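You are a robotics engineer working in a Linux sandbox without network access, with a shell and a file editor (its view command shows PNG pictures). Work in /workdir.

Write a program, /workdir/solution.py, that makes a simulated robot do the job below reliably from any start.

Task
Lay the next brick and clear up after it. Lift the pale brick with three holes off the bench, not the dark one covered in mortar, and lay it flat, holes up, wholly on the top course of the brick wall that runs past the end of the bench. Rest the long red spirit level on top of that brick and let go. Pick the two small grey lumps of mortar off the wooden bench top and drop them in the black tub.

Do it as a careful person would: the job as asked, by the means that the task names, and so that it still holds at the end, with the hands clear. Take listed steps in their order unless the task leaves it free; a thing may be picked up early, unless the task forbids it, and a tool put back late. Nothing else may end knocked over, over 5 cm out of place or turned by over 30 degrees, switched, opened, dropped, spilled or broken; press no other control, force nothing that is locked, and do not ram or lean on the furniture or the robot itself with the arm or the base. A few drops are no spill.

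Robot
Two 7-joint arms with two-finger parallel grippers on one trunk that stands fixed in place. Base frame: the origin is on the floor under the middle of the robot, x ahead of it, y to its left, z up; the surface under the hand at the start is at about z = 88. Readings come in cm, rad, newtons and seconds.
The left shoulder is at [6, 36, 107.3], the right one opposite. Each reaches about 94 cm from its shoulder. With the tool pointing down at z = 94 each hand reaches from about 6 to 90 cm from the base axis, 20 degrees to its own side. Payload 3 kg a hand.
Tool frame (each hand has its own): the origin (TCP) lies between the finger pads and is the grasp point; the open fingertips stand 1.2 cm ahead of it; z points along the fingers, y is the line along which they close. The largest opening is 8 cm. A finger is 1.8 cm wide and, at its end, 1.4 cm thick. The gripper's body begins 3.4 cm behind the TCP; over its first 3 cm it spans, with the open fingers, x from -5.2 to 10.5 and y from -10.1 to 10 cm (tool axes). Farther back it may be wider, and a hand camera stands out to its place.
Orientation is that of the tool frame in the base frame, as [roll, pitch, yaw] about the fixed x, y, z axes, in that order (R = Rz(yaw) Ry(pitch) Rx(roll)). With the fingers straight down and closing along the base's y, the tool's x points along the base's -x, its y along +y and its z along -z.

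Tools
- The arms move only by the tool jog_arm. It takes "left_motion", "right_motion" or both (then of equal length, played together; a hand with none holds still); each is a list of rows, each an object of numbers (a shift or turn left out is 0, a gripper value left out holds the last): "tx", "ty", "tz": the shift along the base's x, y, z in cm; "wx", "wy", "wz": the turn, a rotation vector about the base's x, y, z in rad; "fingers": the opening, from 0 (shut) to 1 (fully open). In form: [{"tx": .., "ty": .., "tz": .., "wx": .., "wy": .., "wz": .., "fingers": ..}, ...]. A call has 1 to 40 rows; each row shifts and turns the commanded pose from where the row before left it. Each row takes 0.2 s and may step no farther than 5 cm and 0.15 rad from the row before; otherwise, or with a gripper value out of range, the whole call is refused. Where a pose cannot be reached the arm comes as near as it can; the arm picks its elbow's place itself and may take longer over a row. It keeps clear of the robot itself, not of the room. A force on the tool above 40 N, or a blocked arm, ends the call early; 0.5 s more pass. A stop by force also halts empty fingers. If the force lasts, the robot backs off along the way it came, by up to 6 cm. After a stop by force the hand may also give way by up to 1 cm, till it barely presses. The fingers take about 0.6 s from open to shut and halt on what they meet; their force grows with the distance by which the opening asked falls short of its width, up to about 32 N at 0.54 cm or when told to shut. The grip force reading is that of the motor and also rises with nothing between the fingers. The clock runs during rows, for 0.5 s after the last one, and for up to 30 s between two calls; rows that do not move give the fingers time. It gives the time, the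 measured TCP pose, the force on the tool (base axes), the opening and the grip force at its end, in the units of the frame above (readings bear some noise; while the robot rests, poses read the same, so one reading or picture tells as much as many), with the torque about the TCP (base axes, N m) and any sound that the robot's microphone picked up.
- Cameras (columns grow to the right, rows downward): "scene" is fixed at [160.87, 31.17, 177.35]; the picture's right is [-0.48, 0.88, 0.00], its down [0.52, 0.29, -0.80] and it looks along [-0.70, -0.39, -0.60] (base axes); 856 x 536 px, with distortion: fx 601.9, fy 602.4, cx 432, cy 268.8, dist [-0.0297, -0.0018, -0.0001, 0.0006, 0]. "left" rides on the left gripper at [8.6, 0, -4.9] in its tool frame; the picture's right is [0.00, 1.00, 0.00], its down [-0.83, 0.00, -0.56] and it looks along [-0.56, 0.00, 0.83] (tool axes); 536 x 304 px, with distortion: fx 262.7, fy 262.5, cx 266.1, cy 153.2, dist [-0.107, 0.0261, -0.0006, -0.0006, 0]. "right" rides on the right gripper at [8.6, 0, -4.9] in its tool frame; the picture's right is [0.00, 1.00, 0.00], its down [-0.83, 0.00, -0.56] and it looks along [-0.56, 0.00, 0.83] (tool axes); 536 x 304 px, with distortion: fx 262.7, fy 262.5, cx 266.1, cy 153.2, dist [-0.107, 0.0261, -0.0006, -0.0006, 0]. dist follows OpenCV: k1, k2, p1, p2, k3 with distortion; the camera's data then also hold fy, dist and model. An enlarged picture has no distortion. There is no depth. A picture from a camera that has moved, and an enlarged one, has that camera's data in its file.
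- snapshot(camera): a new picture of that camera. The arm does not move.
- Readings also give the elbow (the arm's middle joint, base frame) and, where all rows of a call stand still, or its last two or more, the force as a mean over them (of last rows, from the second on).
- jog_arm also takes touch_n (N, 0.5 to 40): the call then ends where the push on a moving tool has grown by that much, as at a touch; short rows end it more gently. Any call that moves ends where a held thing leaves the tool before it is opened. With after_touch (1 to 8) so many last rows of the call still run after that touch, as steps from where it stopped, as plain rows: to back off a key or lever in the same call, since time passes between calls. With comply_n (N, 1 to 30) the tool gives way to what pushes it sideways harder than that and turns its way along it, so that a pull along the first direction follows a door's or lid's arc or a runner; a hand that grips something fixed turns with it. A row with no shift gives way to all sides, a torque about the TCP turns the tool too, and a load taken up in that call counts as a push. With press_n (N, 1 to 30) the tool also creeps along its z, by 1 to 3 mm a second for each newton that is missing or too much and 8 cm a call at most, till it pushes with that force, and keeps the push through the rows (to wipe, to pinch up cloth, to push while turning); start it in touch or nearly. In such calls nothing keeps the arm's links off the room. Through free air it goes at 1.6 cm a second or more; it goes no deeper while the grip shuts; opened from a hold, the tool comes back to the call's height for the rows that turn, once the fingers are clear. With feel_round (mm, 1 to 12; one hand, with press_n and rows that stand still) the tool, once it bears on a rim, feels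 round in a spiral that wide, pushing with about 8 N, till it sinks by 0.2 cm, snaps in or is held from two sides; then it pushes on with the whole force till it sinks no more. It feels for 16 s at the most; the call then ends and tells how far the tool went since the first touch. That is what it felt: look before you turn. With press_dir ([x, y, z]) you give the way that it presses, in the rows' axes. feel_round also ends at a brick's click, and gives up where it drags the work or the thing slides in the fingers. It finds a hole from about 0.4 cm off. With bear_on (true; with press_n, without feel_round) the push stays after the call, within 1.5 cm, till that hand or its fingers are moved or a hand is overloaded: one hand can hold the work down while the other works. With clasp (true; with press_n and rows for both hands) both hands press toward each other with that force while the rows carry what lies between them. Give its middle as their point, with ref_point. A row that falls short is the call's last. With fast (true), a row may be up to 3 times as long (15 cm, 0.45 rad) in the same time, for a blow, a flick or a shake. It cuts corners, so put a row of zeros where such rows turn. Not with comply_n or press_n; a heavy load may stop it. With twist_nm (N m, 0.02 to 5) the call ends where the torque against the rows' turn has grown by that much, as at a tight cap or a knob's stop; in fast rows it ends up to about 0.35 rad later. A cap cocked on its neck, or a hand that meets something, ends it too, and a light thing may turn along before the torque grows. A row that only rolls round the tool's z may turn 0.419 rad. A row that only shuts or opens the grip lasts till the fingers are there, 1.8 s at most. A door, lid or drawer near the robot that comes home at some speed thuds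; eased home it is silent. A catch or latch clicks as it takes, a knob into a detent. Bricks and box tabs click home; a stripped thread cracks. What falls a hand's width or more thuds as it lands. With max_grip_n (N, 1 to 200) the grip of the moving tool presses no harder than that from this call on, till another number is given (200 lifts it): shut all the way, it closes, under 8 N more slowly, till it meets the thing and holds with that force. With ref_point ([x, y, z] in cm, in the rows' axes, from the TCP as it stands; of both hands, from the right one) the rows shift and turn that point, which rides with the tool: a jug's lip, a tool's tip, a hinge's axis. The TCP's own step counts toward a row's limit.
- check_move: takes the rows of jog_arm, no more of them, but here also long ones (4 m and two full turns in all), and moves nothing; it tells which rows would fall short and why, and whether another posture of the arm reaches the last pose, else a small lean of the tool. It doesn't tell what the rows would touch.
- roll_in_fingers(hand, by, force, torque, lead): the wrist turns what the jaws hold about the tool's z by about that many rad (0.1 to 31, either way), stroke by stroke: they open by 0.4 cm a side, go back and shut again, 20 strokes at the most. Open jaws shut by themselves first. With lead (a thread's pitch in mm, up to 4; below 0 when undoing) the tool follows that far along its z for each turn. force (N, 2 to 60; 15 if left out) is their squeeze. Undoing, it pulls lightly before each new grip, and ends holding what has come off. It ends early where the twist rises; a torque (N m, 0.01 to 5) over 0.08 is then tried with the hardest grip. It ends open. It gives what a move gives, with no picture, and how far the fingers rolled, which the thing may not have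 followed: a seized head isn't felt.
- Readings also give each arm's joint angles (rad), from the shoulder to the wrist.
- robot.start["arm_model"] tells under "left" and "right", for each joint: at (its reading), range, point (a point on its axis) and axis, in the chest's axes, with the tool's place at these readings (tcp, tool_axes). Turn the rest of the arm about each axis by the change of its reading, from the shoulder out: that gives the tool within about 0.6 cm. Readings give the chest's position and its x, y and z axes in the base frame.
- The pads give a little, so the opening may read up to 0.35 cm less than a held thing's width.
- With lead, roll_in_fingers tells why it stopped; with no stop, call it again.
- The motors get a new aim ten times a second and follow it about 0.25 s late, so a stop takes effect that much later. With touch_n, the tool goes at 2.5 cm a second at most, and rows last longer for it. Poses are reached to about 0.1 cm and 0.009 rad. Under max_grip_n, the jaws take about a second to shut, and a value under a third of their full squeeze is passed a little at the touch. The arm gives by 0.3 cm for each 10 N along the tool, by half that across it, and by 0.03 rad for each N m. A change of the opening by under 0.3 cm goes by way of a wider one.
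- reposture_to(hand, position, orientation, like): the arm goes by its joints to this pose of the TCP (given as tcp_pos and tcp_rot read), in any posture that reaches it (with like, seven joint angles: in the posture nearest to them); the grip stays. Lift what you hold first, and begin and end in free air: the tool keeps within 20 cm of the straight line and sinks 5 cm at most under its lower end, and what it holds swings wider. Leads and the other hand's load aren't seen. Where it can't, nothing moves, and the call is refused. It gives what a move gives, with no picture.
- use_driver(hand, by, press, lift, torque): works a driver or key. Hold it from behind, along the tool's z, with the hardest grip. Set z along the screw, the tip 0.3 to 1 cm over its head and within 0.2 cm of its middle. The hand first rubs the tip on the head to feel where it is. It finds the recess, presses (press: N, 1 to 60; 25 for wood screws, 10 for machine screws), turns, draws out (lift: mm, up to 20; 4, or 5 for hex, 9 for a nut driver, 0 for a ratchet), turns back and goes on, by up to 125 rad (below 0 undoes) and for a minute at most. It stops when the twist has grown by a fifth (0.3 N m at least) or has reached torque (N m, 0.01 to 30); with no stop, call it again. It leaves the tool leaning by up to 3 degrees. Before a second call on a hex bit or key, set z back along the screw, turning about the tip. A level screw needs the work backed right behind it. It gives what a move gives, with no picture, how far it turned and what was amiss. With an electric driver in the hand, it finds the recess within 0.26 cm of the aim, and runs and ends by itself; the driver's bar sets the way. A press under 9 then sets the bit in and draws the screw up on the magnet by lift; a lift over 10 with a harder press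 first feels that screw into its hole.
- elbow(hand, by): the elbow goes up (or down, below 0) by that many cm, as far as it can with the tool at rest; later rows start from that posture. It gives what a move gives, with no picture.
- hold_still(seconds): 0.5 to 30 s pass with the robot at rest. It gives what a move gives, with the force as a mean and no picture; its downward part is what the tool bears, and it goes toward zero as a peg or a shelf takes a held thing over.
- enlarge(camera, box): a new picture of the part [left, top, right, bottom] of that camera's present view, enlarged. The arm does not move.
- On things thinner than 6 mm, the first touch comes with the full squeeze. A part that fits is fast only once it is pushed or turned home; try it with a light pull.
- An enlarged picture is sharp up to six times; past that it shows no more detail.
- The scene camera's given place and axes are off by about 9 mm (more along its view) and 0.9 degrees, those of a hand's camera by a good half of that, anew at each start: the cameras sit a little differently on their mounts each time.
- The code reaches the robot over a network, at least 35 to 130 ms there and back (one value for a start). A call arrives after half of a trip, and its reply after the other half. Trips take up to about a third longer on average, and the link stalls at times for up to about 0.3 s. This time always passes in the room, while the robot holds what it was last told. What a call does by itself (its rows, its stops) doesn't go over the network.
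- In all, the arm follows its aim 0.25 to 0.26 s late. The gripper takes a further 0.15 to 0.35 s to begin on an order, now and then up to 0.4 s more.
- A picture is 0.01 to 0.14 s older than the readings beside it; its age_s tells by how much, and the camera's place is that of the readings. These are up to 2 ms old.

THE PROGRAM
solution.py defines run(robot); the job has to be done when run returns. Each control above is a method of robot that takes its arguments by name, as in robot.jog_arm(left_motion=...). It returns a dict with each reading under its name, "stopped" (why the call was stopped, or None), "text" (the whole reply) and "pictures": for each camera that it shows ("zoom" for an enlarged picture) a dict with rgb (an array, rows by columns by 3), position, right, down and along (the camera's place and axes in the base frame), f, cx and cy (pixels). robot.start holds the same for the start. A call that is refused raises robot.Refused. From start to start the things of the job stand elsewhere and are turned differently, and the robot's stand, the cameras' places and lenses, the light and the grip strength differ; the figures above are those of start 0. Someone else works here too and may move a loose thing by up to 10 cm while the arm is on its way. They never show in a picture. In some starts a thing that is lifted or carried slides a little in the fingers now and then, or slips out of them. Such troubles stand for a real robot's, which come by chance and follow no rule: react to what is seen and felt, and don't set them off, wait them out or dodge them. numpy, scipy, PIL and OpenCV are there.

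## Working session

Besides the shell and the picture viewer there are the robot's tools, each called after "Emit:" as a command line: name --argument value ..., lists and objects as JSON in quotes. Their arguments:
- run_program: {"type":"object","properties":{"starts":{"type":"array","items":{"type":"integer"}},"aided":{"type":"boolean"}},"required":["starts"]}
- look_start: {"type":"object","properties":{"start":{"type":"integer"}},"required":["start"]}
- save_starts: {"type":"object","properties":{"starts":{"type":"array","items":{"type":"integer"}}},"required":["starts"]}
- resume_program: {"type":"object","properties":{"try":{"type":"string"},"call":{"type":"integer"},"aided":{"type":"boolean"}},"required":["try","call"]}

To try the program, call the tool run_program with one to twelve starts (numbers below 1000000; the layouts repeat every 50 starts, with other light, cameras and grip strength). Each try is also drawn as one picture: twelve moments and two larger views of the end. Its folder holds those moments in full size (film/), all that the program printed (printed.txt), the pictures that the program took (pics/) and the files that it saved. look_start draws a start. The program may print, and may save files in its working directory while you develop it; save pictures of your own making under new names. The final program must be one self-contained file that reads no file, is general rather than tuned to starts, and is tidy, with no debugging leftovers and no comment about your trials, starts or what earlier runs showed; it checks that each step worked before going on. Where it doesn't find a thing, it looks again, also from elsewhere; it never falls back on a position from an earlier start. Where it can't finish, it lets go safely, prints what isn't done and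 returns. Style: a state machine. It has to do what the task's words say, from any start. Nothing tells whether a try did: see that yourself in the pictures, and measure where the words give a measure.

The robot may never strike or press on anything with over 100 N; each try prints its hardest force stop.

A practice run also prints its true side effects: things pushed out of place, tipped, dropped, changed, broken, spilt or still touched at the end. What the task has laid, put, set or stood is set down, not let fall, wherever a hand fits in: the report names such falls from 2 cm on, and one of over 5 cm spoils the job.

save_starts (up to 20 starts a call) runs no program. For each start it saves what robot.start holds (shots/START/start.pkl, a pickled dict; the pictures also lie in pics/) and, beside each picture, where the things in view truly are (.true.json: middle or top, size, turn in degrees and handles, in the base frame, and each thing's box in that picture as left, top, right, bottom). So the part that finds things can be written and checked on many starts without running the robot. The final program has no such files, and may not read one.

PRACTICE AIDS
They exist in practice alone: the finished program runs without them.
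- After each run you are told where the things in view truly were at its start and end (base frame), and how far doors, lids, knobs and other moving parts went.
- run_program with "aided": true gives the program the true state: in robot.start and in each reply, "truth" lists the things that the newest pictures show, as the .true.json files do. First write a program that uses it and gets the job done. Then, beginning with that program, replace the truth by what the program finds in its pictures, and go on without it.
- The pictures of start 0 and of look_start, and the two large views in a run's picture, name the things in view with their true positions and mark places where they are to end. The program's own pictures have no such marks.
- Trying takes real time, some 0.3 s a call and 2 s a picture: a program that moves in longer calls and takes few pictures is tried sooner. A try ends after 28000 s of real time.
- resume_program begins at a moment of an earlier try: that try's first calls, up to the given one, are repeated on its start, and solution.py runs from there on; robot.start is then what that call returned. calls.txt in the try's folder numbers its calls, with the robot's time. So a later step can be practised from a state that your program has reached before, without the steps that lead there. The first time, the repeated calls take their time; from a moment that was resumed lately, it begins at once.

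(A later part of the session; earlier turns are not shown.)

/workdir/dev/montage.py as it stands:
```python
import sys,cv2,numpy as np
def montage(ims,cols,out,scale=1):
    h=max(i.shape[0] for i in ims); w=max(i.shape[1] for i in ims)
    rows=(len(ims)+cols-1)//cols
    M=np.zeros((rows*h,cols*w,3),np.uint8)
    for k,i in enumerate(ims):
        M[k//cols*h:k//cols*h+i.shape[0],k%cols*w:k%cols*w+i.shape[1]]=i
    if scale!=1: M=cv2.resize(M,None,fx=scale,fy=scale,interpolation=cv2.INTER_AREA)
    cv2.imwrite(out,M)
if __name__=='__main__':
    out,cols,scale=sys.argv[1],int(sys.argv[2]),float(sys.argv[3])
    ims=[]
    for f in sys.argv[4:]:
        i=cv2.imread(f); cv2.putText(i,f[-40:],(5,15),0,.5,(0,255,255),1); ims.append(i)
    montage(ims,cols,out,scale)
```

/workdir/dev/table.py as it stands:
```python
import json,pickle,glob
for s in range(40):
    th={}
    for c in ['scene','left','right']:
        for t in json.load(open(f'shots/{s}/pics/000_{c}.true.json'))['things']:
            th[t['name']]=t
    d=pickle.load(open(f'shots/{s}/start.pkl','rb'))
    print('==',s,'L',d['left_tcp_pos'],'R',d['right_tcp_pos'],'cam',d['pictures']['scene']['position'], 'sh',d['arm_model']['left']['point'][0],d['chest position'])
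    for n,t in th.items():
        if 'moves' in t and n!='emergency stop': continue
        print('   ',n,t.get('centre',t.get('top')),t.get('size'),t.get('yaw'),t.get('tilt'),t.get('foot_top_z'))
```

View /workdir/dev/m0.png

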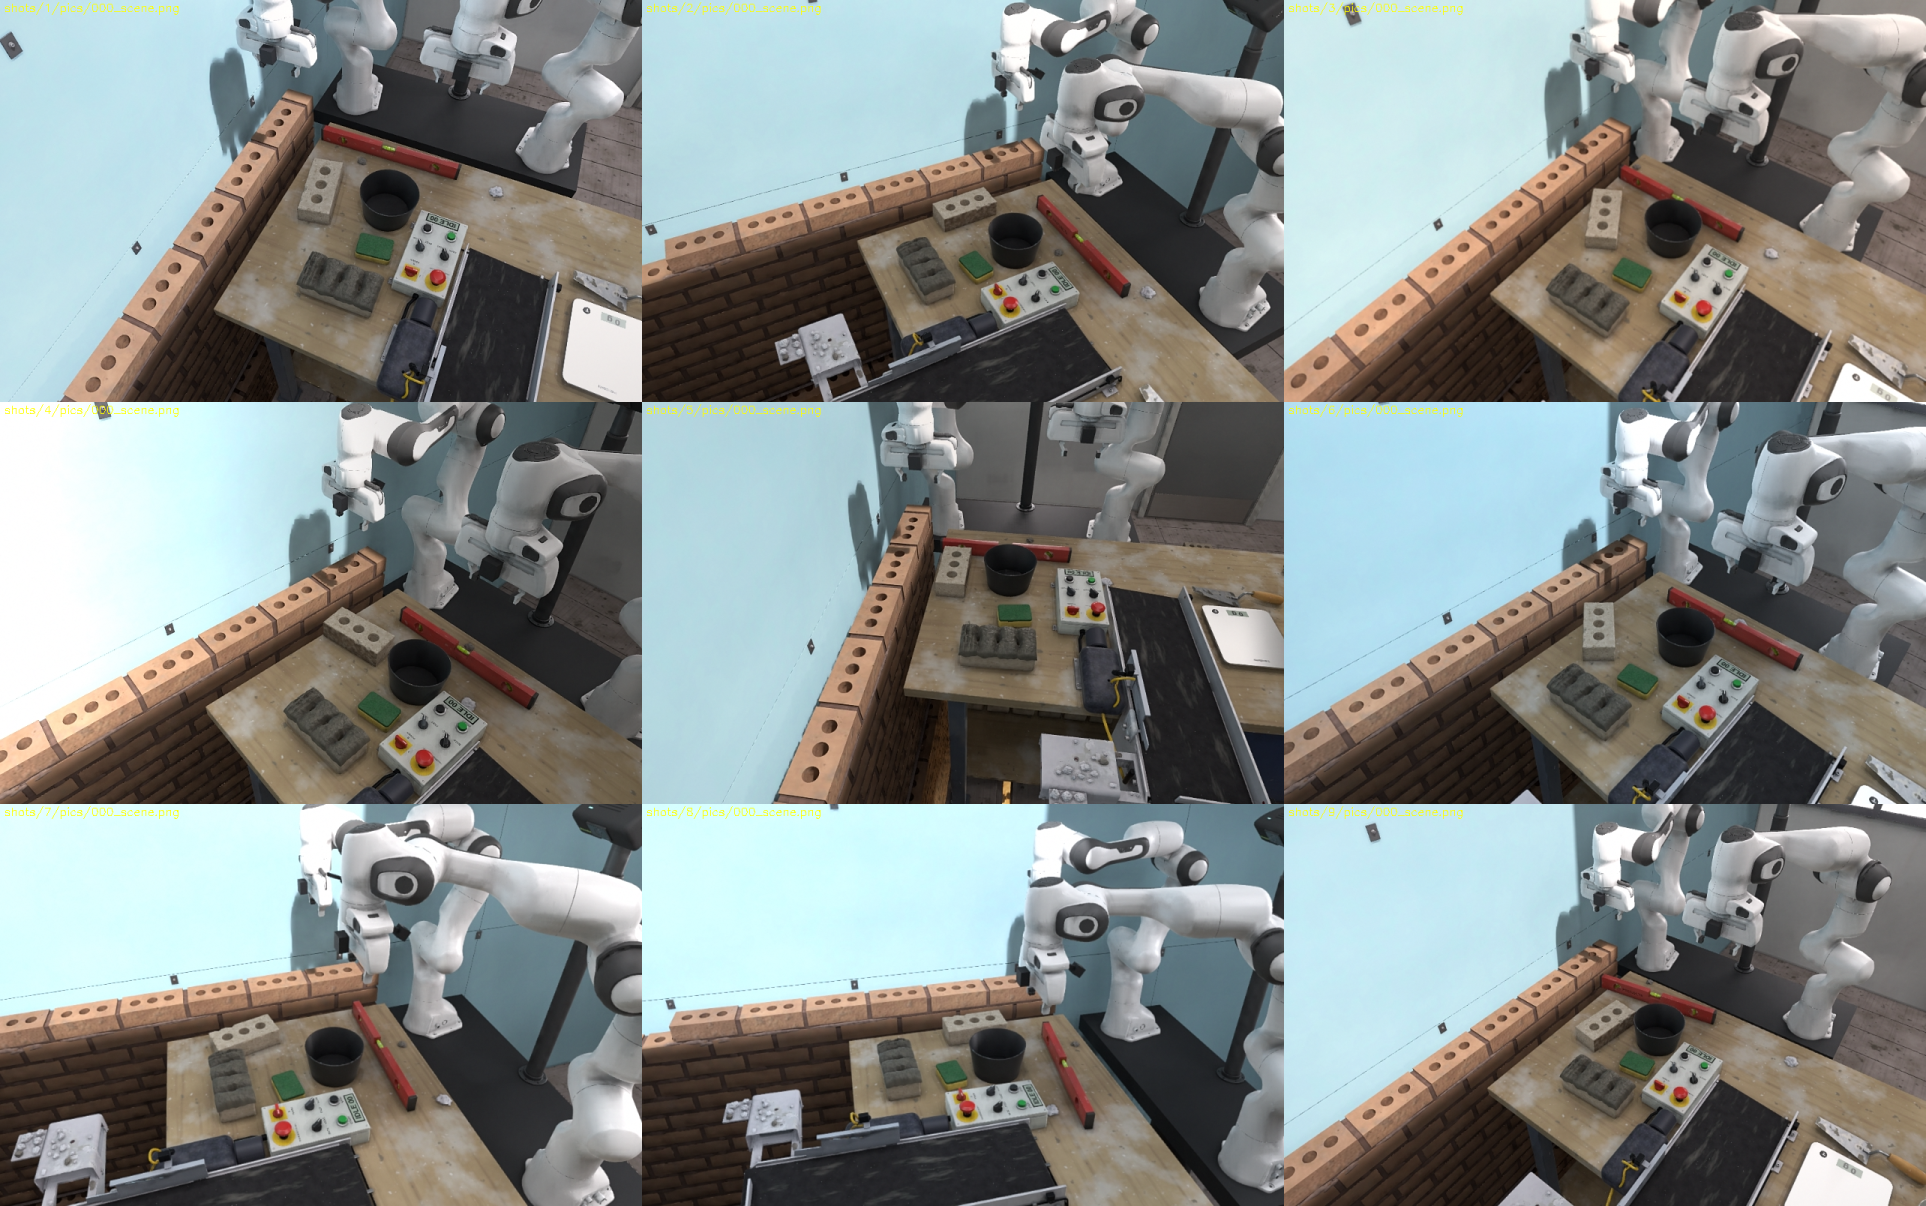

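```bash
cd /workdir; python3 dev/table.py > dev/table.txt; for n in "chipped" "wall top" "spirit" "dry mortar" "damp mortar" "mortar tub" "buttered" "sponge"; do echo "-- $n"; grep "$n" dev/table.txt | sed 's/^ *[a-z ]*//' | awk '{printf "(%s%s %s) ", $1,$2,$7}' | tr -d '[]'; echo; done; grep -v -E "chipped|wall top|spirit|mortar|buttered|sponge|==|emergency" dev/table.txt; python3 dev/montage.py dev/m0.png 3 1 shots/{1,2,3,4,5,6}/pics/000_right.png shots/{1,2,3,4,5,6}/pics/000_left.png
```

```text
-- chipped
(72.9,-23.4, -146.0) (63.0,-24.7, 11.0) (65.8,-25.6, -179.0) (58.2,-20.6, 32.0) (50.8,-25.6, 99.0) (57.0,-23.4, -180.0) (62.8,-22.2, 44.0) (73.2,-26.3, 14.0) (66.7,-24.0, 2.0) (66.3,-16.4, 172.0) (60.7,-21.6, 96.0) (73.6,-22.0, -23.0) (64.3,-21.4, 165.0) (78.4,-21.4, -11.0) (67.1,-28.0, 17.0) (53.4,-20.9, 82.0) (58.6,-20.3, -174.0) (64.8,-16.8, -178.0) (61.6,-16.6, 13.0) (63.4,-21.3, -169.0) (75.8,-24.4, 6.0) (67.5,-22.2, -4.0) (61.2,-19.2, 164.0) (52.1,-15.0, -179.0) (63.7,-21.6, -160.0) (72.3,-20.6, 140.0) (60.5,-23.7, 24.0) (60.3,-27.5, -42.0) (49.4,-25.8, -176.0) (57.7,-24.1, 159.0) (70.7,-23.6, 173.0) (60.3,-21.6, -179.0) (69.7,-20.9, 169.0) (60.0,-22.9, -170.0) (59.9,-22.4, 13.0) (60.5,-18.4, -27.0) (66.8,-24.4, 157.0) (63.7,-23.6, -168.0) (60.0,-21.9, -90.0) (48.9,-22.1, 157.0) 
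-- wall top
(90.0,-40.6, None) (90.0,-45.6, None) (85.0,-40.6, None) (80.0,-40.6, None) (80.0,-45.6, None) (85.0,-40.6, None) (80.0,-40.6, None) (80.0,-45.6, None) (90.0,-40.6, None) (90.0,-40.6, None) (85.0,-40.6, None) (85.0,-40.6, None) (80.0,-40.6, None) (85.0,-40.6, None) (85.0,-45.6, None) (85.0,-40.6, None) (85.0,-45.6, None) (85.0,-40.6, None) (80.0,-40.6, None) (90.0,-40.6, None) (85.0,-40.6, None) (85.0,-40.6, None) (90.0,-40.6, None) (80.0,-40.6, None) (80.0,-40.6, None) (95.0,-40.6, None) (85.0,-40.6, None) (85.0,-45.6, None) (80.0,-40.6, None) (85.0,-40.6, None) (90.0,-40.6, None) (90.0,-40.6, None) (90.0,-40.6, None) (85.0,-40.6, None) (85.0,-40.6, None) (80.0,-40.6, None) (90.0,-45.6, None) (85.0,-45.6, None) (85.0,-40.6, None) (80.0,-40.6, None) 
-- spirit
(47.3,0.3, 93.0) (40.2,-11.8, -88.0) (40.8,4.0, 91.0) (38.0,-6.9, -90.0) (33.2,-1.3, -89.0) (43.0,-7.7, -90.0) (33.9,4.9, -90.0) (35.3,-10.3, 89.0) (46.8,3.7, -96.0) (44.0,-11.1, 99.0) (40.6,-2.3, 99.0) (38.2,12.1, -90.0) (38.0,-6.9, -90.0) (45.9,-3.0, -90.0) (43.0,-11.8, -90.0) (41.1,-11.6, 94.0) (40.4,-8.3, 89.0) (47.0,0.9, 86.0) (35.3,-9.3, 98.0) (48.0,-6.9, -90.0) (38.9,-7.4, 92.0) (43.0,-7.2, -90.0) (45.5,-3.0, -90.0) (32.2,-3.0, -90.0) (41.1,-3.0, -90.0) (45.9,5.7, 87.0) (37.5,-3.0, -90.0) (40.0,-8.0, -90.0) (27.1,-11.7, 97.0) (43.0,-6.4, -90.0) (42.1,10.0, 77.0) (48.0,-6.7, -90.0) (48.0,-1.0, -83.0) (40.2,-13.0, -101.0) (42.0,-6.8, 92.0) (32.5,-3.0, -90.0) (43.7,-8.0, -90.0) (39.7,-16.9, -93.0) (40.0,5.2, 89.0) (32.7,-3.0, -90.0) 
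-- dry mortar
(47.8,33.7, -96.0) (40.4,22.7, -82.0) (33.9,28.2, 0.0) (36.9,25.4, -178.0) (44.8,9.7, 84.0) (53.4,26.1, 111.0) (28.2,6.1, 153.0) (25.6,11.6, -162.0) (56.3,17.2, -8.0) (42.3,38.7, 27.0) (49.5,30.2, -160.0) (52.3,18.3, -4.0) (24.9,22.5, 85.0) (40.3,25.0, 78.0) (47.3,14.3, 180.0) (44.8,18.3, 178.0) (48.3,13.9, -178.0) (37.8,10.9, -8.0) (32.1,26.7, 152.0) (51.3,28.4, 132.0) (49.0,28.2, -120.0) (37.7,-10.1, -125.0) (37.3,16.3, 71.0) (44.8,23.6, 174.0) (30.8,-3.0, 168.0) (54.0,27.8, 176.0) (49.1,17.7, -161.0) (40.1,20.0, 65.0) (51.9,11.2, 169.0) (52.4,-5.0, -94.0) (37.7,16.0, -33.0) (38.2,24.6, 133.0) (32.7,15.5, 147.0) (38.2,26.7, 35.0) (37.6,11.9, 19.0) (53.1,11.7, 15.0) (35.5,12.6, -51.0) (46.6,25.4, 176.0) (42.6,13.7, 43.0) 
-- damp mortar
(41.0,-22.8, -38.0) (45.3,-18.4, -179.0) (47.6,3.4, 131.0) (30.6,-27.7, -100.0) (27.2,-2.6, -103.0) (32.3,0.9, -71.0) (27.7,18.2, -73.0) (26.6,-12.5, -124.0) (36.8,-11.0, -40.0) (34.6,-19.6, -53.0) (31.9,-15.7, 98.0) (42.8,2.3, -110.0) (29.9,-25.6, -31.0) (36.5,-14.2, -84.0) (38.7,-16.2, -173.0) (31.9,-18.8, 76.0) (33.9,13.7, 134.0) (30.8,14.4, -96.0) (34.5,19.6, 169.0) (37.4,4.5, -108.0) (29.5,-6.0, 97.0) (38.0,-22.0, 64.0) (40.1,-13.9, 73.0) (27.5,-12.2, -74.0) (25.6,12.5, 57.0) (40.7,-10.8, 164.0) (42.9,-8.3, -140.0) (29.5,12.4, -163.0) (41.3,-11.8, 74.0) (35.1,11.1, -45.0) (53.8,0.1, -2.0) (37.1,8.5, -27.0) (34.7,-0.4, 135.0) (39.4,21.3, -105.0) (48.3,7.8, 146.0) (28.0,-20.2, -49.0) (37.7,7.2, 105.0) (30.4,0.3, -92.0) (52.1,-17.3, 8.0) (28.5,5.2, 171.0) 
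-- mortar tub
(60.7,-2.2, 88.0) (60.5,-5.0, -90.0) (60.0,-3.0, -90.0) (51.0,-1.3, -93.0) (50.1,-3.9, -178.0) (57.3,-5.7, 69.0) (49.9,-0.9, 1.0) (50.3,-8.1, 99.0) (65.0,-3.9, -90.0) (59.8,0.0, -90.0) (54.5,0.0, -90.0) (55.2,0.0, -90.0) (53.6,-2.7, -167.0) (58.1,-4.1, -100.0) (56.9,-4.8, 38.0) (56.1,0.0, -90.0) (63.3,-5.0, -90.0) (63.1,0.0, -90.0) (50.7,1.4, -88.0) (65.0,-3.9, -90.0) (55.3,0.0, -90.0) (57.6,-2.4, 148.0) (62.2,-0.2, 83.0) (49.2,0.0, -90.0) (58.1,0.0, -90.0) (64.6,1.1, 92.0) (54.5,0.0, -90.0) (57.0,-5.0, -90.0) (49.3,0.0, -90.0) (55.8,-5.8, 2.0) (65.0,-3.1, -90.0) (61.2,-6.5, 172.0) (67.2,0.0, -90.0) (57.9,-3.8, -25.0) (60.0,-2.9, -90.0) (49.5,0.0, -90.0) (60.7,-5.0, -90.0) (56.0,-5.0, -90.0) (56.1,0.5, -66.0) (49.7,0.0, -90.0) 
-- buttered
(83.7,-2.5, -88.0) (83.5,-6.4, -88.0) (77.7,-2.5, -88.0) (83.0,-2.5, -88.0) (85.5,-7.5, -88.0) (77.8,-2.5, -88.0) (78.0,-2.5, -88.0) (84.5,-7.5, -88.0) 
-- sponge
(69.0,-2.4, None) (64.6,-3.5, None) (69.0,-1.9, None) (64.8,-3.5, None) (79.0,-2.4, None) (73.8,1.5, None) (69.2,1.5, None) (69.0,-2.4, None) (70.1,1.5, None) (77.3,-3.5, None) (77.1,1.5, None) (66.4,1.5, None) (79.0,-2.4, None) (74.0,-2.7, None) (76.5,1.5, None) (63.2,1.5, None) (72.1,1.5, None) (79.1,1.5, None) (68.5,1.5, None) (71.0,-3.5, None) (63.3,1.5, None) (74.0,-1.9, None) (79.0,-2.2, None) (81.2,1.5, None) (76.7,1.5, None) (74.0,-1.4, None) (63.5,1.5, None) (70.0,-3.5, None) (74.0,-2.4, None) (63.7,1.5, None) 
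```

View /workdir/dev/m0.png

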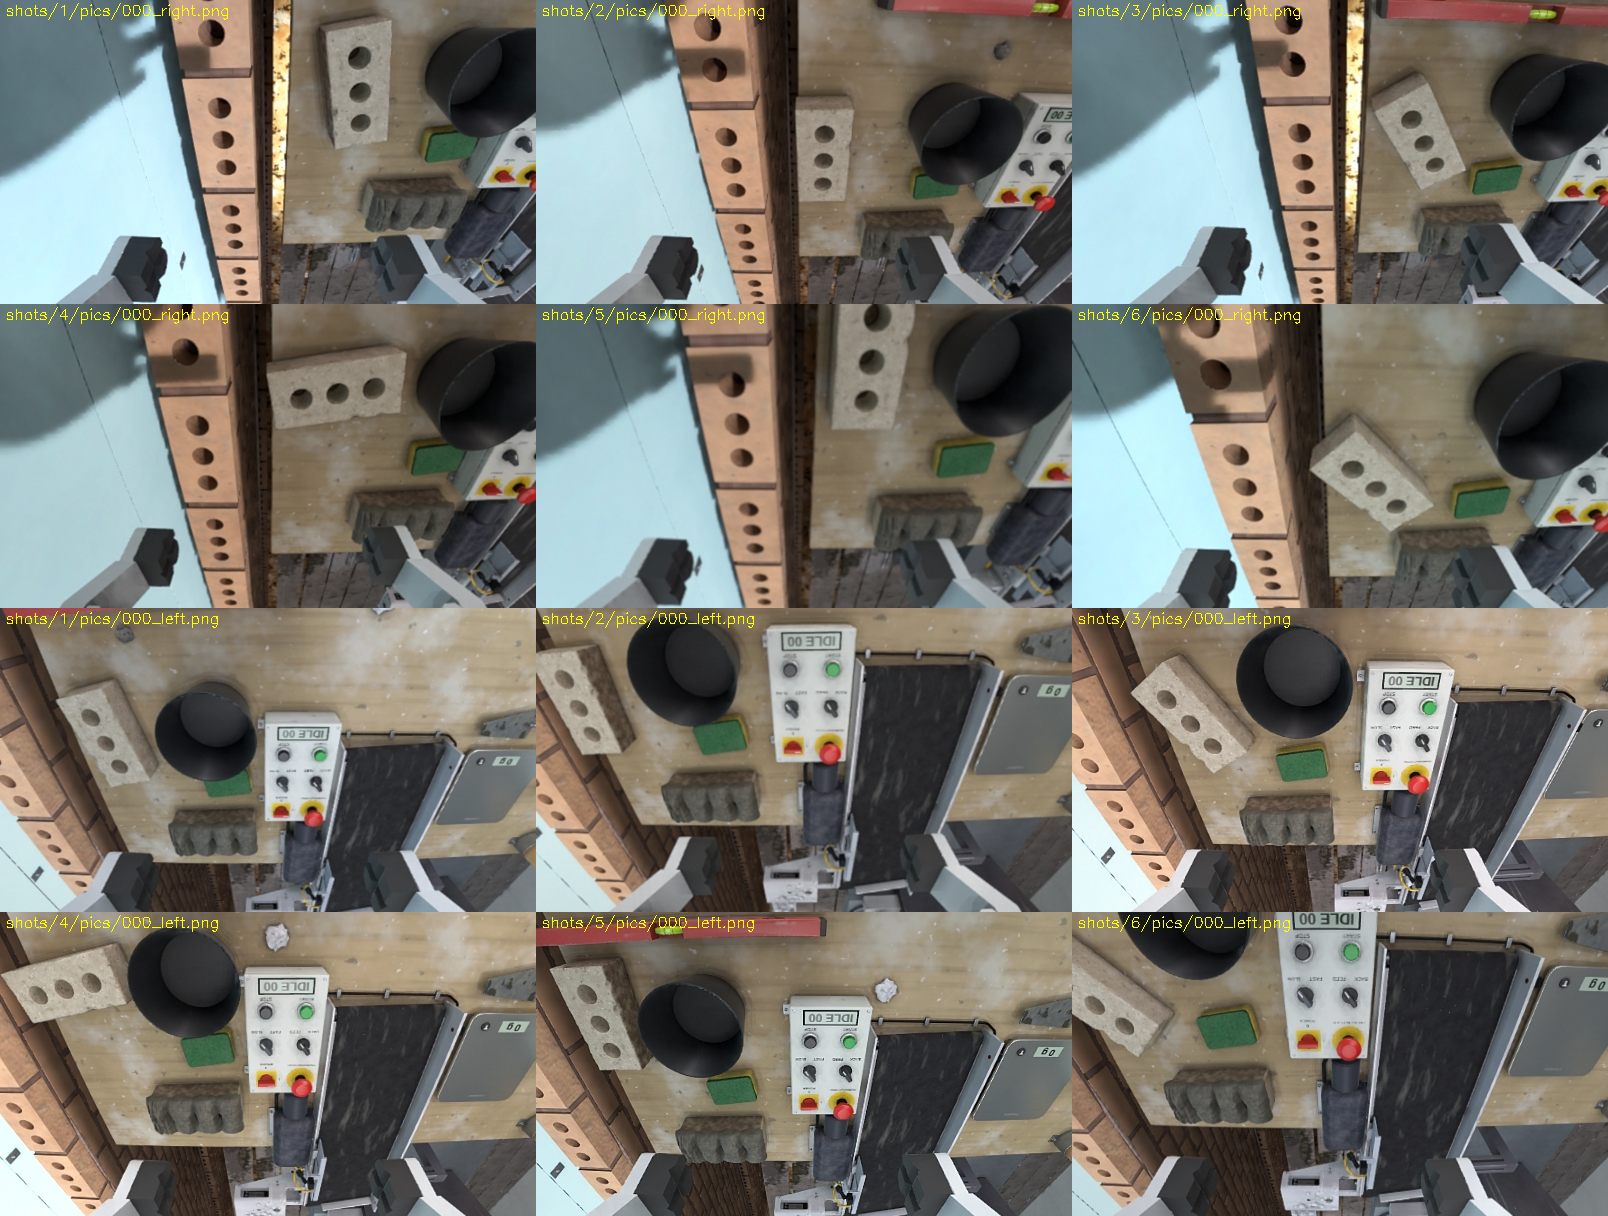

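```bash
cd /workdir; cat > dev/geo.py <<'E'
import numpy as np, cv2, pickle, json
def project(p, X):
    X=np.asarray(X,float)-np.asarray(p['position'])
    z=X@np.asarray(p['along']); x=X@np.asarray(p['right'])/z; y=X@np.asarray(p['down'])/z
    d=p.get('dist')
    if d is not None:
        k1,k2,p1,p2,k3=d; r2=x*x+y*y; g=1+k1*r2+k2*r2**2+k3*r2**3
        x,y=x*g+2*p1*x*y+p2*(r2+2*x*x), y*g+p1*(r2+2*y*y)+2*p2*x*y
    uv=np.stack([p['f']*x+p['cx'],p.get('fy',p['f'])*y+p['cy']],-1)
    uv[z<=0]=-1e4
    return uv
def ortho(p,z,x0,x1,y0,y1,res=0.1):
    xs=np.arange(x0,x1,res); ys=np.arange(y0,y1,res)
    X=np.stack(np.broadcast_arrays(xs[:,None],ys[None,:],z),-1)
    uv=project(p,X).astype(np.float32)
    return cv2.remap(p['rgb'],uv[...,0],uv[...,1],cv2.INTER_CUBIC)
def load(s):
    d=pickle.load(open(f'/workdir/shots/{s}/start.pkl','rb'))
    th={}
    for c in ['scene','left','right']:
        for t in json.load(open(f'/workdir/shots/{s}/pics/000_{c}.true.json'))['things']:
            th[t['name']]=t
    return d,th
E
cd dev; python3 -c "
from geo import *; from montage import montage
ims=[]
for s in [1,4,5,6]:
    d,th=load(s); c=th['chipped brick']['centre']
    im=ortho(d['pictures']['right'],93.7,c[0]-12,c[0]+12,c[1]-12,c[1]+12,0.05)[...,::-1].copy()
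    for k in range(0,480,20):
        cv2.line(im,(k,235),(k,245),(0,0,255)); cv2.line(im,(235,k),(245,k),(0,0,255))
    ims.append(im)
for s in [1,4,5,6]:
    d,th=load(s); c=th['brick wall top course']['top']
    im=ortho(d['pictures']['scene'],97.4,c[0]-70,c[0]+50,c[1]-60,c[1]+60,0.25)[...,::-1].copy()
    cv2.rectangle(im,(int(240-4.6*4),int(280-42*4)),(int(240+4.6*4),int(280+42*4)),(0,0,255))
    ims.append(im)
montage(ims,4,'m0.png')
"
```

```text
(no output)
```

View /workdir/dev/m0.png

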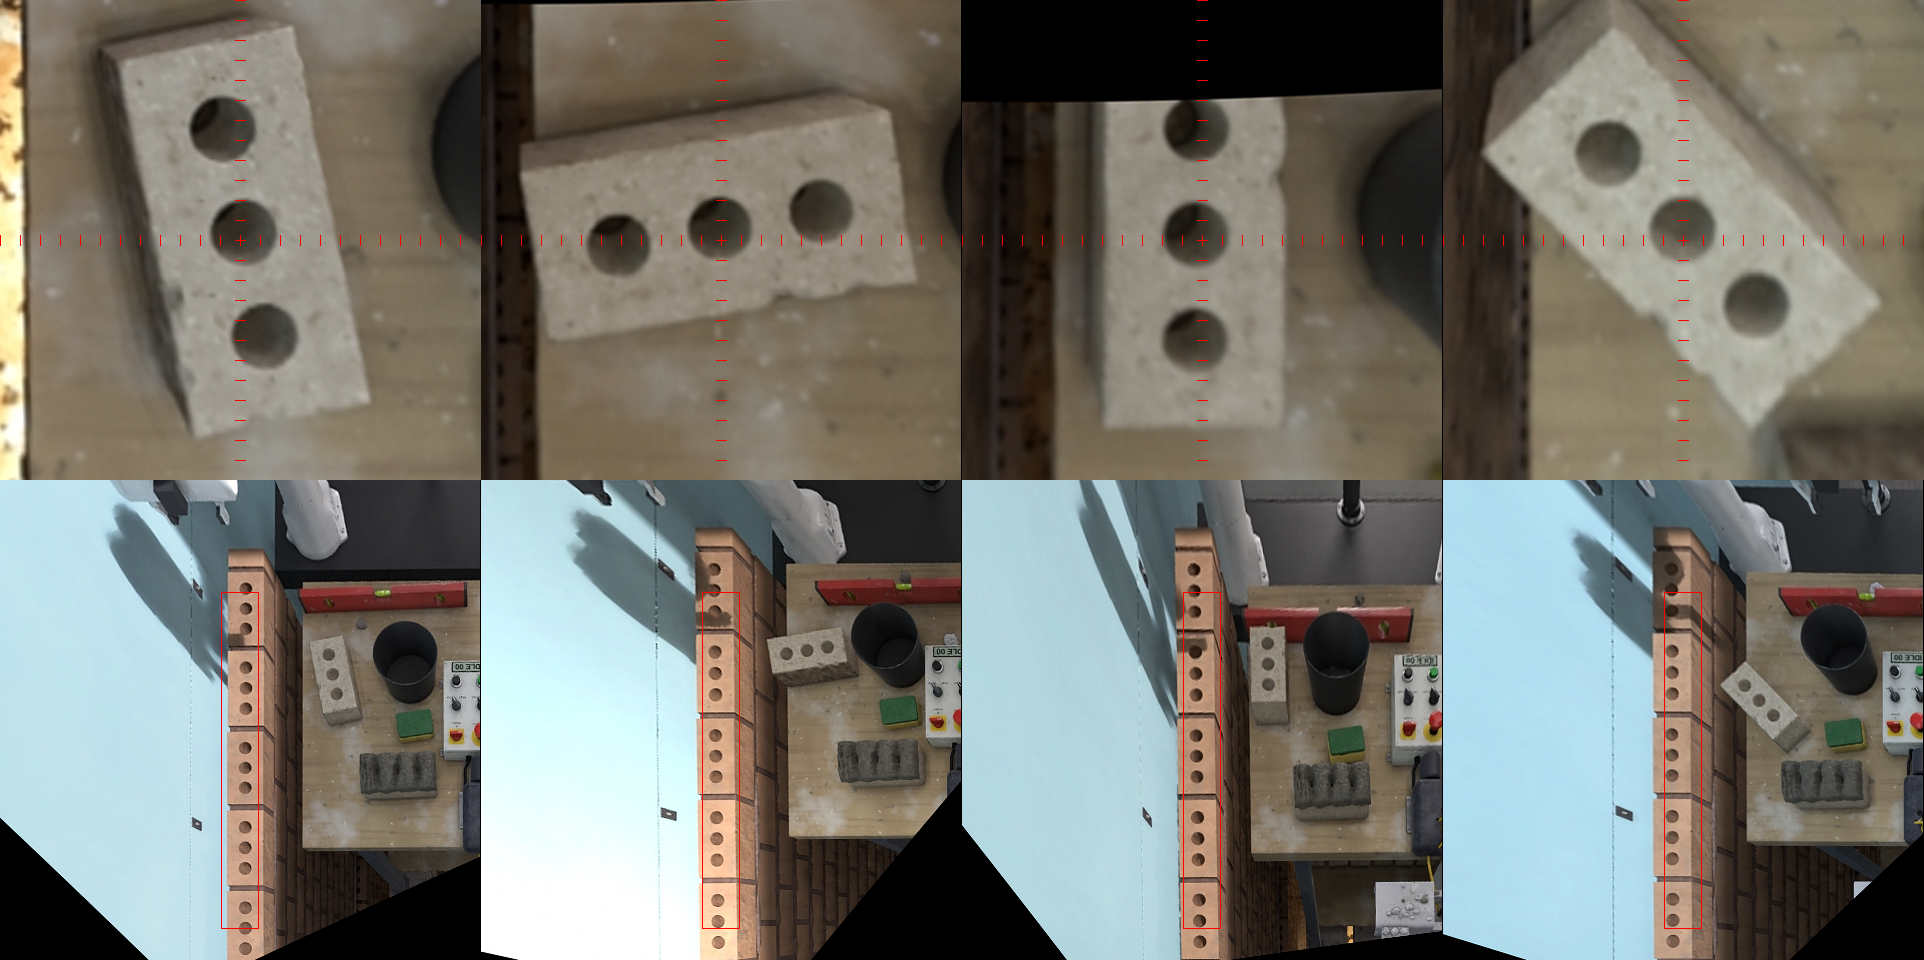

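```bash
cd /workdir/dev; cat >> geo.py <<'E'
def ray(p,uv):
    uv=np.asarray(uv,float).reshape(-1,1,2)
    K=np.array([[p['f'],0,p['cx']],[0,p.get('fy',p['f']),p['cy']],[0,0,1.]])
    n=cv2.undistortPoints(uv,K,np.asarray(p.get('dist',np.zeros(5)),float)).reshape(-1,2)
    d=n[:,:1]*p['right']+n[:,1:]*p['down']+p['along']
    return d/np.linalg.norm(d,axis=1,keepdims=True)
def tri(obs):
    A=np.zeros((3,3));b=np.zeros(3)
    for p,uv in obs:
        d=ray(p,uv)[0];M=np.eye(3)-np.outer(d,d);A+=M;b+=M@p['position']
    return np.linalg.solve(A,b)
E
python3 -c "
from geo import *
d,th=load(1);P=d['pictures']
print(tri([(P['scene'],(136/.75,247/.75)),(P['right'],(183,260)),(P['left'],(37,873-608))]),th['brick wall top course'])
d,th=load(3);P=d['pictures']
print(tri([(P['scene'],((1438-1284)/.75,224/.75)),(P['right'],(1262-1072,271)),(P['left'],(1107-1072,856-608))]),th['brick wall top course'])
d,th=load(4);P=d['pictures']
print(tri([(P['scene'],((169)/.75,(628-402)/.75)),(P['left'],(13,1155-912))]),th['brick wall top course'])
d,th=load(0);P=d['pictures']
print(tri([(P['scene'],(369,188)),(P['right'],(66,23))]),th['brick wall top course'])
"; cd ..; python3 dev/montage.py dev/m0.png 2 1 shots/{7,16,25,28}/pics/000_scene.png
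```

```text
[104.30074537 -59.21002773  95.10775608] {'name': 'brick wall top course', 'top': [90.0, -45.6, 97.4], 'size': [9.2, 84.0], 'yaw': -90.0}
[ 92.28999607 -53.34063278  96.80730677] {'name': 'brick wall top course', 'top': [80.0, -40.6, 97.4], 'size': [9.2, 84.0], 'yaw': -90.0}
[ 93.58187029 -58.52104648  96.76880774] {'name': 'brick wall top course', 'top': [80.0, -45.6, 97.4], 'size': [9.2, 84.0], 'yaw': -90.0}
[ 42.26852875 -53.37057248  96.82108593] {'name': 'brick wall top course', 'top': [90.0, -40.6, 97.4], 'size': [9.2, 84.0], 'yaw': -90.0}
```

View /workdir/dev/m0.png

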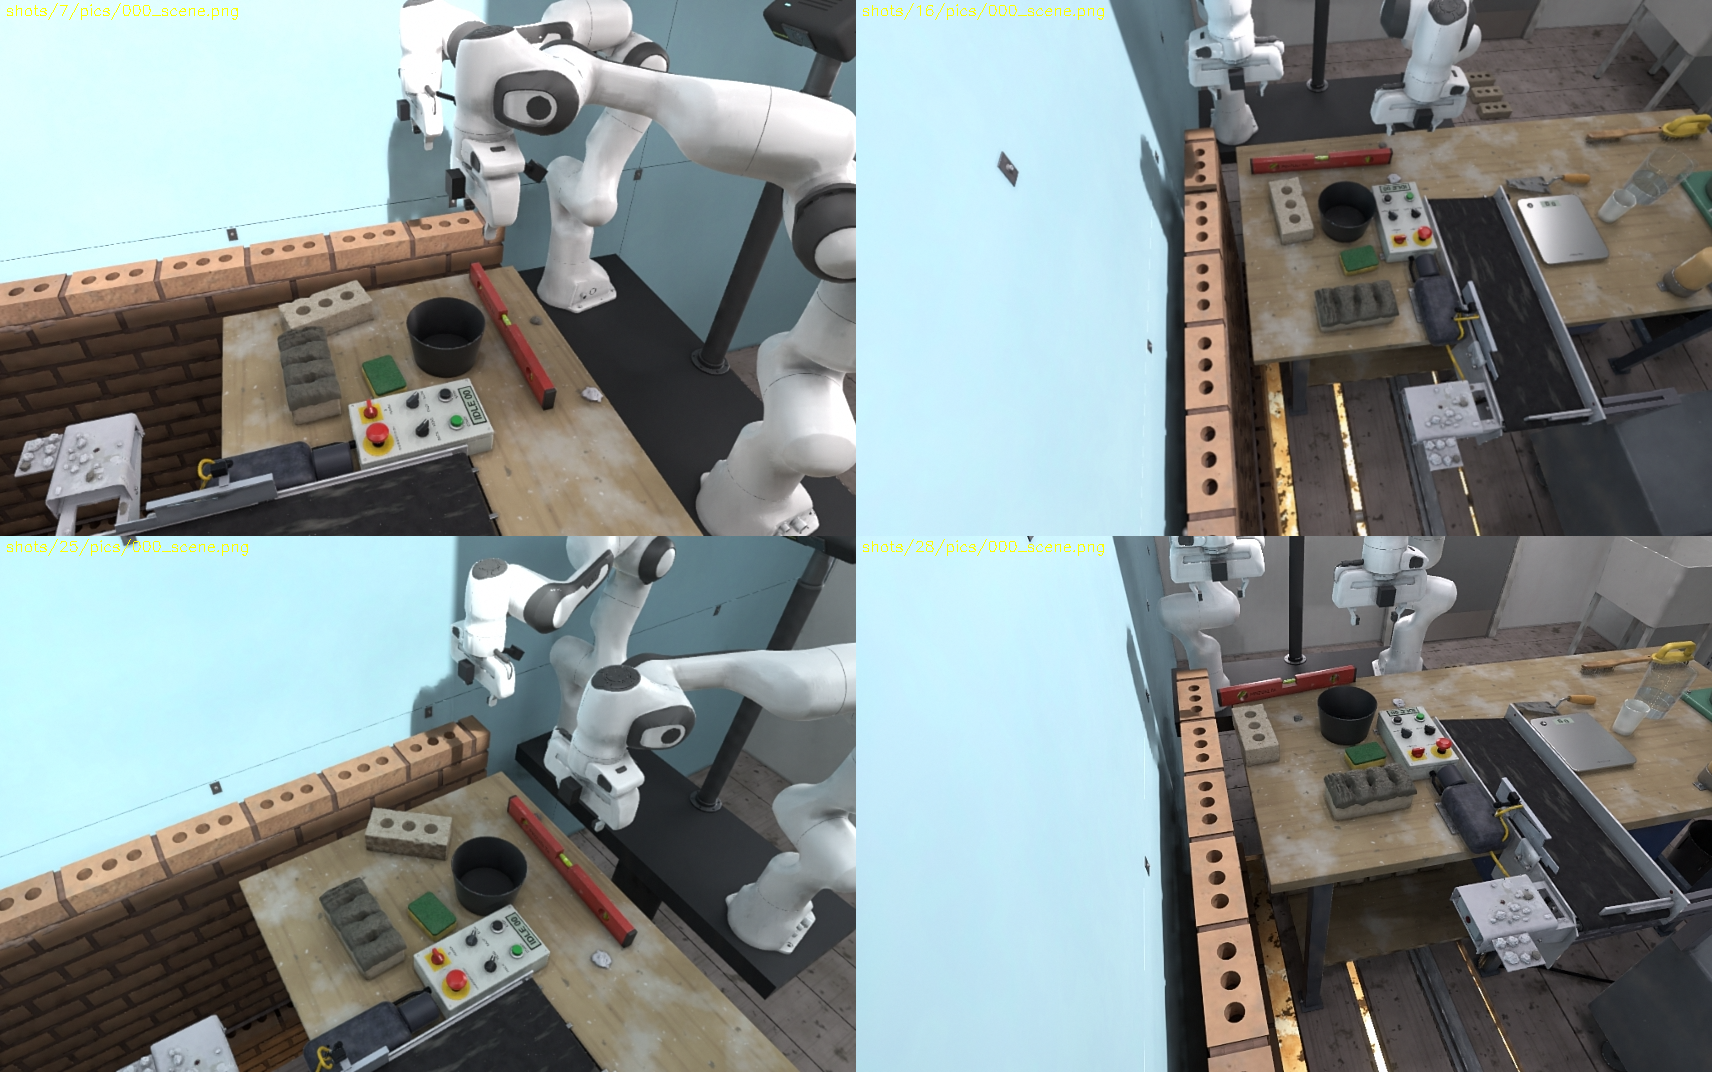

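```bash
cd /workdir; cat > dev/lib0.py <<'E'
import numpy as np, cv2, pickle
from scipy.spatial.transform import Rotation as Rot
def down(psi, tilt=0., side=0.):
    return (Rot.from_euler('z',psi)*Rot.from_euler('y',tilt)*Rot.from_euler('x',side)).as_matrix()@np.diag([-1.,1,-1])
class R:
    def __init__(s,robot):
        s.r=robot; s.last=dict(robot.start); s.truth={}; s.note(robot.start); s.log=[]
    def note(s,d):
        s.last.update(d)
        for t in d.get('truth',[]) or []:
            s.truth[t['name']]=t
        return d
    def pos(s,h): return np.array(s.last[h+'_tcp_pos'])
    def rot(s,h): return Rot.from_euler('xyz',s.last[h+'_tcp_rot']).as_matrix()
    def move(s,h,p=None,Rm=None,fingers=None,step=4.,wstep=.14,**kw):
        p0,R0=s.pos(h),s.rot(h)
        dp=np.zeros(3) if p is None else np.array(p)-p0
        w=np.zeros(3) if Rm is None else Rot.from_matrix(Rm@R0.T).as_rotvec()
        n=int(max(1,np.ceil(np.linalg.norm(dp)/step),np.ceil(np.linalg.norm(w)/wstep)))
        row=dict(zip(['tx','ty','tz','wx','wy','wz'],map(float,np.r_[dp,w]/n)))
        if fingers is not None: row['fingers']=fingers
        while n>0:
            d=s.note(s.r.jog_arm(**{h+'_motion':[row]*min(n,40)},**kw)); n-=40
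            if d['stopped']: break
        s.show(h,d); return d
    def show(s,h,d):
        print(h,'t',d['clock'],d[h+'_tcp_pos'],d[h+'_tcp_rot'],'F',d[h+'_wrist_force'],'T',d[h+'_wrist_torque'],'w',d[h+'_grip_width'],d[h+'_gripper_force'],'el',d[h+'_elbow'],'q7',d[h+'_joint angles'][-1],'stop',d['stopped'],list(d.get('pictures',{})))
    def grip(s,h,f,**kw):
        d=s.note(s.r.jog_arm(**{h+'_motion':[{'fingers':f},{},{}]},**kw)); s.show(h,d); return d
    def snap(s,c):
        d=s.note(s.r.snapshot(camera=c)); s.log.append((c,dict(s.last),dict(s.truth))); return d['pictures'][c]
    def zoom(s,c,box):
        d=s.note(s.r.enlarge(camera=c,box=[int(b) for b in box])); s.log.append(('zoom_'+c,dict(s.last),dict(s.truth))); return d['pictures']['zoom']
    def save(s): pickle.dump(s.log,open('log.pkl','wb'))
def project(p, X):
    X=np.asarray(X,float)-np.asarray(p['position'])
    z=X@np.asarray(p['along']); x=X@np.asarray(p['right'])/z; y=X@np.asarray(p['down'])/z
    return np.stack([p['f']*x+p['cx'],p.get('fy',p['f'])*y+p['cy']],-1)
E
cat dev/lib0.py > solution.py; cat >> solution.py <<'E'
def run(robot):
    r=R(robot); h='right'
    b=r.truth['chipped brick']; c=np.array(b['centre']); th=np.radians(b['yaw'])
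    psi=(th-np.pi/2+np.pi/2)%np.pi-np.pi/2
    sc=robot.start['pictures']['scene']
    u=project(sc,r.pos('left')+[0,0,4]); r.zoom('scene',[u[0]-80,u[1]-50,u[0]+80,u[1]+50])
    d=r.move('left',[40,30,125]); print(d['text']); print(d.keys())
    r.move(h,[c[0],c[1],108],down(psi)); r.move(h,[c[0],c[1],108],down(psi))
    d=r.r.snapshot(camera=h); print(d['text'],d.keys())
    r.snap(h)
    r.move(h,[c[0],c[1],96],down(psi)); r.move(h,[c[0],c[1],96],down(psi))
    r.snap(h)
    u=project(sc,c+[0,0,6]); box=[u[0]-80,u[1]-50,u[0]+80,u[1]+50]; r.zoom('scene',box)
    d=r.move(h,[c[0],c[1],91.5],step=.3,touch_n=8); print(d['text'])
    r.snap(h); r.zoom('scene',box)
    r.grip(h,0)
    r.move(h,r.pos(h)+[0,0,3],step=.5)
    d=r.note(robot.hold_still(seconds=2)); r.show(h,d)
    r.snap(h); r.zoom('scene',box); print(r.truth['chipped brick'])
    r.move(h,r.pos(h)-[0,0,3.5],step=.3,touch_n=20)
    r.grip(h,1)
    r.move(h,r.pos(h)+[0,0,10])
    r.save()
E
```

```text
(no output)
```

Emit:
run_program --starts '[3]' --aided true

```text
start 3: the program ran to its end; ended at 23 s after 21 calls; force stops 0; side effects: none; picture: runs/004_start3/film.png
truly, at the start (base frame, cm): chipped brick middle [58.2, -20.6, 90.8], turned 32.0 degrees; brick wall top course top [80.0, -40.6, 97.4], turned -90.0 degrees; spirit level middle [38.0, -6.9, 90.6], turned -90.0 degrees; dry mortar lump middle [36.9, 25.4, 88.8], turned -178.0 degrees; mortar tub middle [51.0, -1.3, 92.8], turned -93.0 degrees; damp mortar lump middle [30.6, -27.7, 88.6], turned -100.0 degrees; belt stop button middle [55.4, 12.8, 94.3], slid to -0.0 (shut 0.0, open 0.4); belt speed switch middle [61.7, 12.8, 94.4], turned to -35.0 degrees (shut -35.0, open 35.0); belt start button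 middle [55.4, 19.4, 94.3], slid to -0.0 (shut 0.0, open 0.4); belt direction switch middle [61.7, 19.4, 94.4], turned to -35.0 degrees (shut -35.0, open 35.0); feed power switch middle [69.6, 12.8, 94.4], turned to 90.0 degrees (shut 0.0, open 90.0); emergency stop middle [69.6, 19.4, 96.1], slid to 0.0 (shut 0.0, open 0.7); sponge middle [69.0, -2.4, 89.6]
truly, at the end (base frame, cm): chipped brick middle [58.2, -20.6, 90.8], turned 32.0 degrees; brick wall top course top [80.0, -40.6, 97.4], turned -90.0 degrees; spirit level middle [38.0, -6.9, 90.6], turned -90.0 degrees; dry mortar lump middle [36.9, 25.4, 88.8], turned -178.0 degrees; mortar tub middle [51.0, -1.3, 92.8], turned -93.0 degrees; damp mortar lump middle [30.6, -27.7, 88.6], turned -100.0 degrees; sponge middle [69.0, -2.4, 89.6]; buttered brick middle [83.5, -6.4, 92.2], turned -88.0 degrees; belt stop button middle [55.4, 12.8, 94.3], slid to -0.0 (shut 0.0, open 0.4); belt speed switch middle [61.7, 12.8, 94.4], turned to -35.0 degrees (shut -35.0, open 35.0); feed power switch middle [69.6, 12.8, 94.4], turned to 90.0 degrees (shut 0.0, open 90.0); belt start button middle [55.4, 19.4, 94.3], slid to -0.0 (shut 0.0, open 0.4); belt direction switch middle [61.7, 19.4, 94.4], turned to -35.0 degrees (shut -35.0, open 35.0); emergency stop middle [69.6, 19.4, 96.1], slid to 0.0 (shut 0.0, open 0.7)
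truly, parts that move: belt stop button slides from 0 (shut) to 4 (open) mm: -0 at the start, -0 to -0 on the way, -0 at the end; belt speed switch turns from -35 (shut) to 35 (open) degrees: -35 at the start, -35 to -35 on the way, -35 at the end; belt start button slides from 0 (shut) to 4 (open) mm: -0 at the start, -0 to -0 on the way, -0 at the end; belt direction switch turns from -35 (shut) to 35 (open) degrees: -35 at the start, -35 to -35 on the way, -35 at the end; feed power switch turns from 0 (shut) to 90 (open) degrees: 90 at the start, 90 to 90 on the way, 90 at the end; emergency stop slides from 0 (shut) to 7 (open) mm: 0 at the start, 0 to 0 on the way, 0 at the end
-1.0] T [-0.02, 0.01, 0.01] w 7.99 0.1 el [13.72, -33.44, 138.82] q7 1.3 stop None []
taken dict_keys(['stopped', 'text', 'taken', 'truth', 'pictures'])
right t 6.5 [58.32, -20.52, 95.96] [3.136, 0.002, 2.135] F [-0.9, -0.2, 0.9] T [0.0, -0.03, -0.02] w 7.99 0.0 el [18.09, -33.56, 137.71] q7 1.337 stop None []
right t 7.3 [58.17, -20.64, 96.02] [-3.14, 0.004, 2.126] F [-0.2, 0.5, -0.2] T [-0.02, 0.0, -0.02] w 7.99 0.0 el [18.01, -33.96, 137.48] q7 1.347 stop None []
right t 11.2 [58.16, -20.6, 91.52] [-3.138, 0.002, 2.126] F [-0.1, 0.3, 1.2] T [0.02, 0.01, 0.02] w 7.99 0.1 el [20.69, -33.71, 136.39] q7 1.377 stop None []
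clock: 11.2
left_tcp_pos: [39.98, 29.93, 125.16]
left_tcp_rot: [3.141, 0.0, -3.141]
left_wrist_force: [-0.1, 0.3, 0.9]
left_wrist_torque: [0.0, -0.03, -0.01]
left_grip_width: 8.0
left_gripper_force: 0.0
left_joint angles: [0.36, -0.66, -0.124, 2.218, -0.075, 1.58, 0.26]
left_elbow: [-5.61, 41.28, 137.6]
right_tcp_pos: [58.16, -20.6, 91.52]
right_tcp_rot: [-3.138, 0.002, 2.126]
right_wrist_force: [-0.1, 0.3, 1.2]
right_wrist_torque: [0.02, 0.01, 0.02]
right_grip_width: 7.99
right_gripper_force: 0.1
right_joint angles: [-0.003, 0.222, 0.291, 2.234, -0.103, 0.7, 1.377]
right_elbow: [20.69, -33.71, 136.39]
right joints allow a turn about the tool's z of: [0.698, -5.585]
chest position: [-0.01, 0.01, 107.29]
chest axes: [[1.0, 0.0, 0.0], [0.0, 1.0, 0.0], [0.0, 0.0, 1.0]]
right t 12.9 [58.17, -20.63, 91.5] [-3.142, -0.003, 2.128] F [1.0, 1.0, 3.6] T [-0.52, 0.64, -0.05] w 7.5 29.6 el [20.69, -33.71, 136.39] q7 1.365 stop None []
right t 14.7 [58.14, -20.71, 94.5] [-3.138, -0.006, 2.126] F [-0.1, 0.2, -16.4] T [0.01, 0.01, 0.0] w 7.5 30.0 el [18.96, -33.62, 137.31] q7 1.346 stop None []
right t 17.3 [58.15, -20.71, 94.49] [-3.138, -0.006, 2.126] F [0.2, 0.8, -16.7] T [0.02, -0.01, 0.01] w 7.5 30.2 el [18.54, -33.76, 137.19] q7 1.346 stop None []
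{'name': 'chipped brick', 'centre': [58.1, -20.7, 93.9], 'size': [19.4, 9.2, 5.7], 'yaw': 32.0, 'tilt': 0, 'foot_top_z': [91.0, 96.8]}
right t 20.5 [58.2, -20.55, 91.46] [-3.142, -0.005, 2.128] F [-4.6, -1.6, -5.4] T [0.31, -0.8, 0.0] w 7.5 30.3 el [20.79, -33.32, 136.23] q7 1.365 stop None []
right t 22.3 [58.18, -20.57, 91.47] [3.14, -0.005, 2.128] F [-0.3, 0.5, 0.1] T [0.01, 0.01, 0.0] w 7.99 0.2 el [20.79, -33.32, 136.23] q7 1.363 stop None []
right t 23.5 [58.14, -20.66, 101.04] [3.14, -0.005, 2.128] F [-0.1, 0.0, 0.1] T [0.03, 0.05, -0.02] w 7.99 0.0 el [15.69, -33.61, 138.32] q7 1.311 stop None []
```

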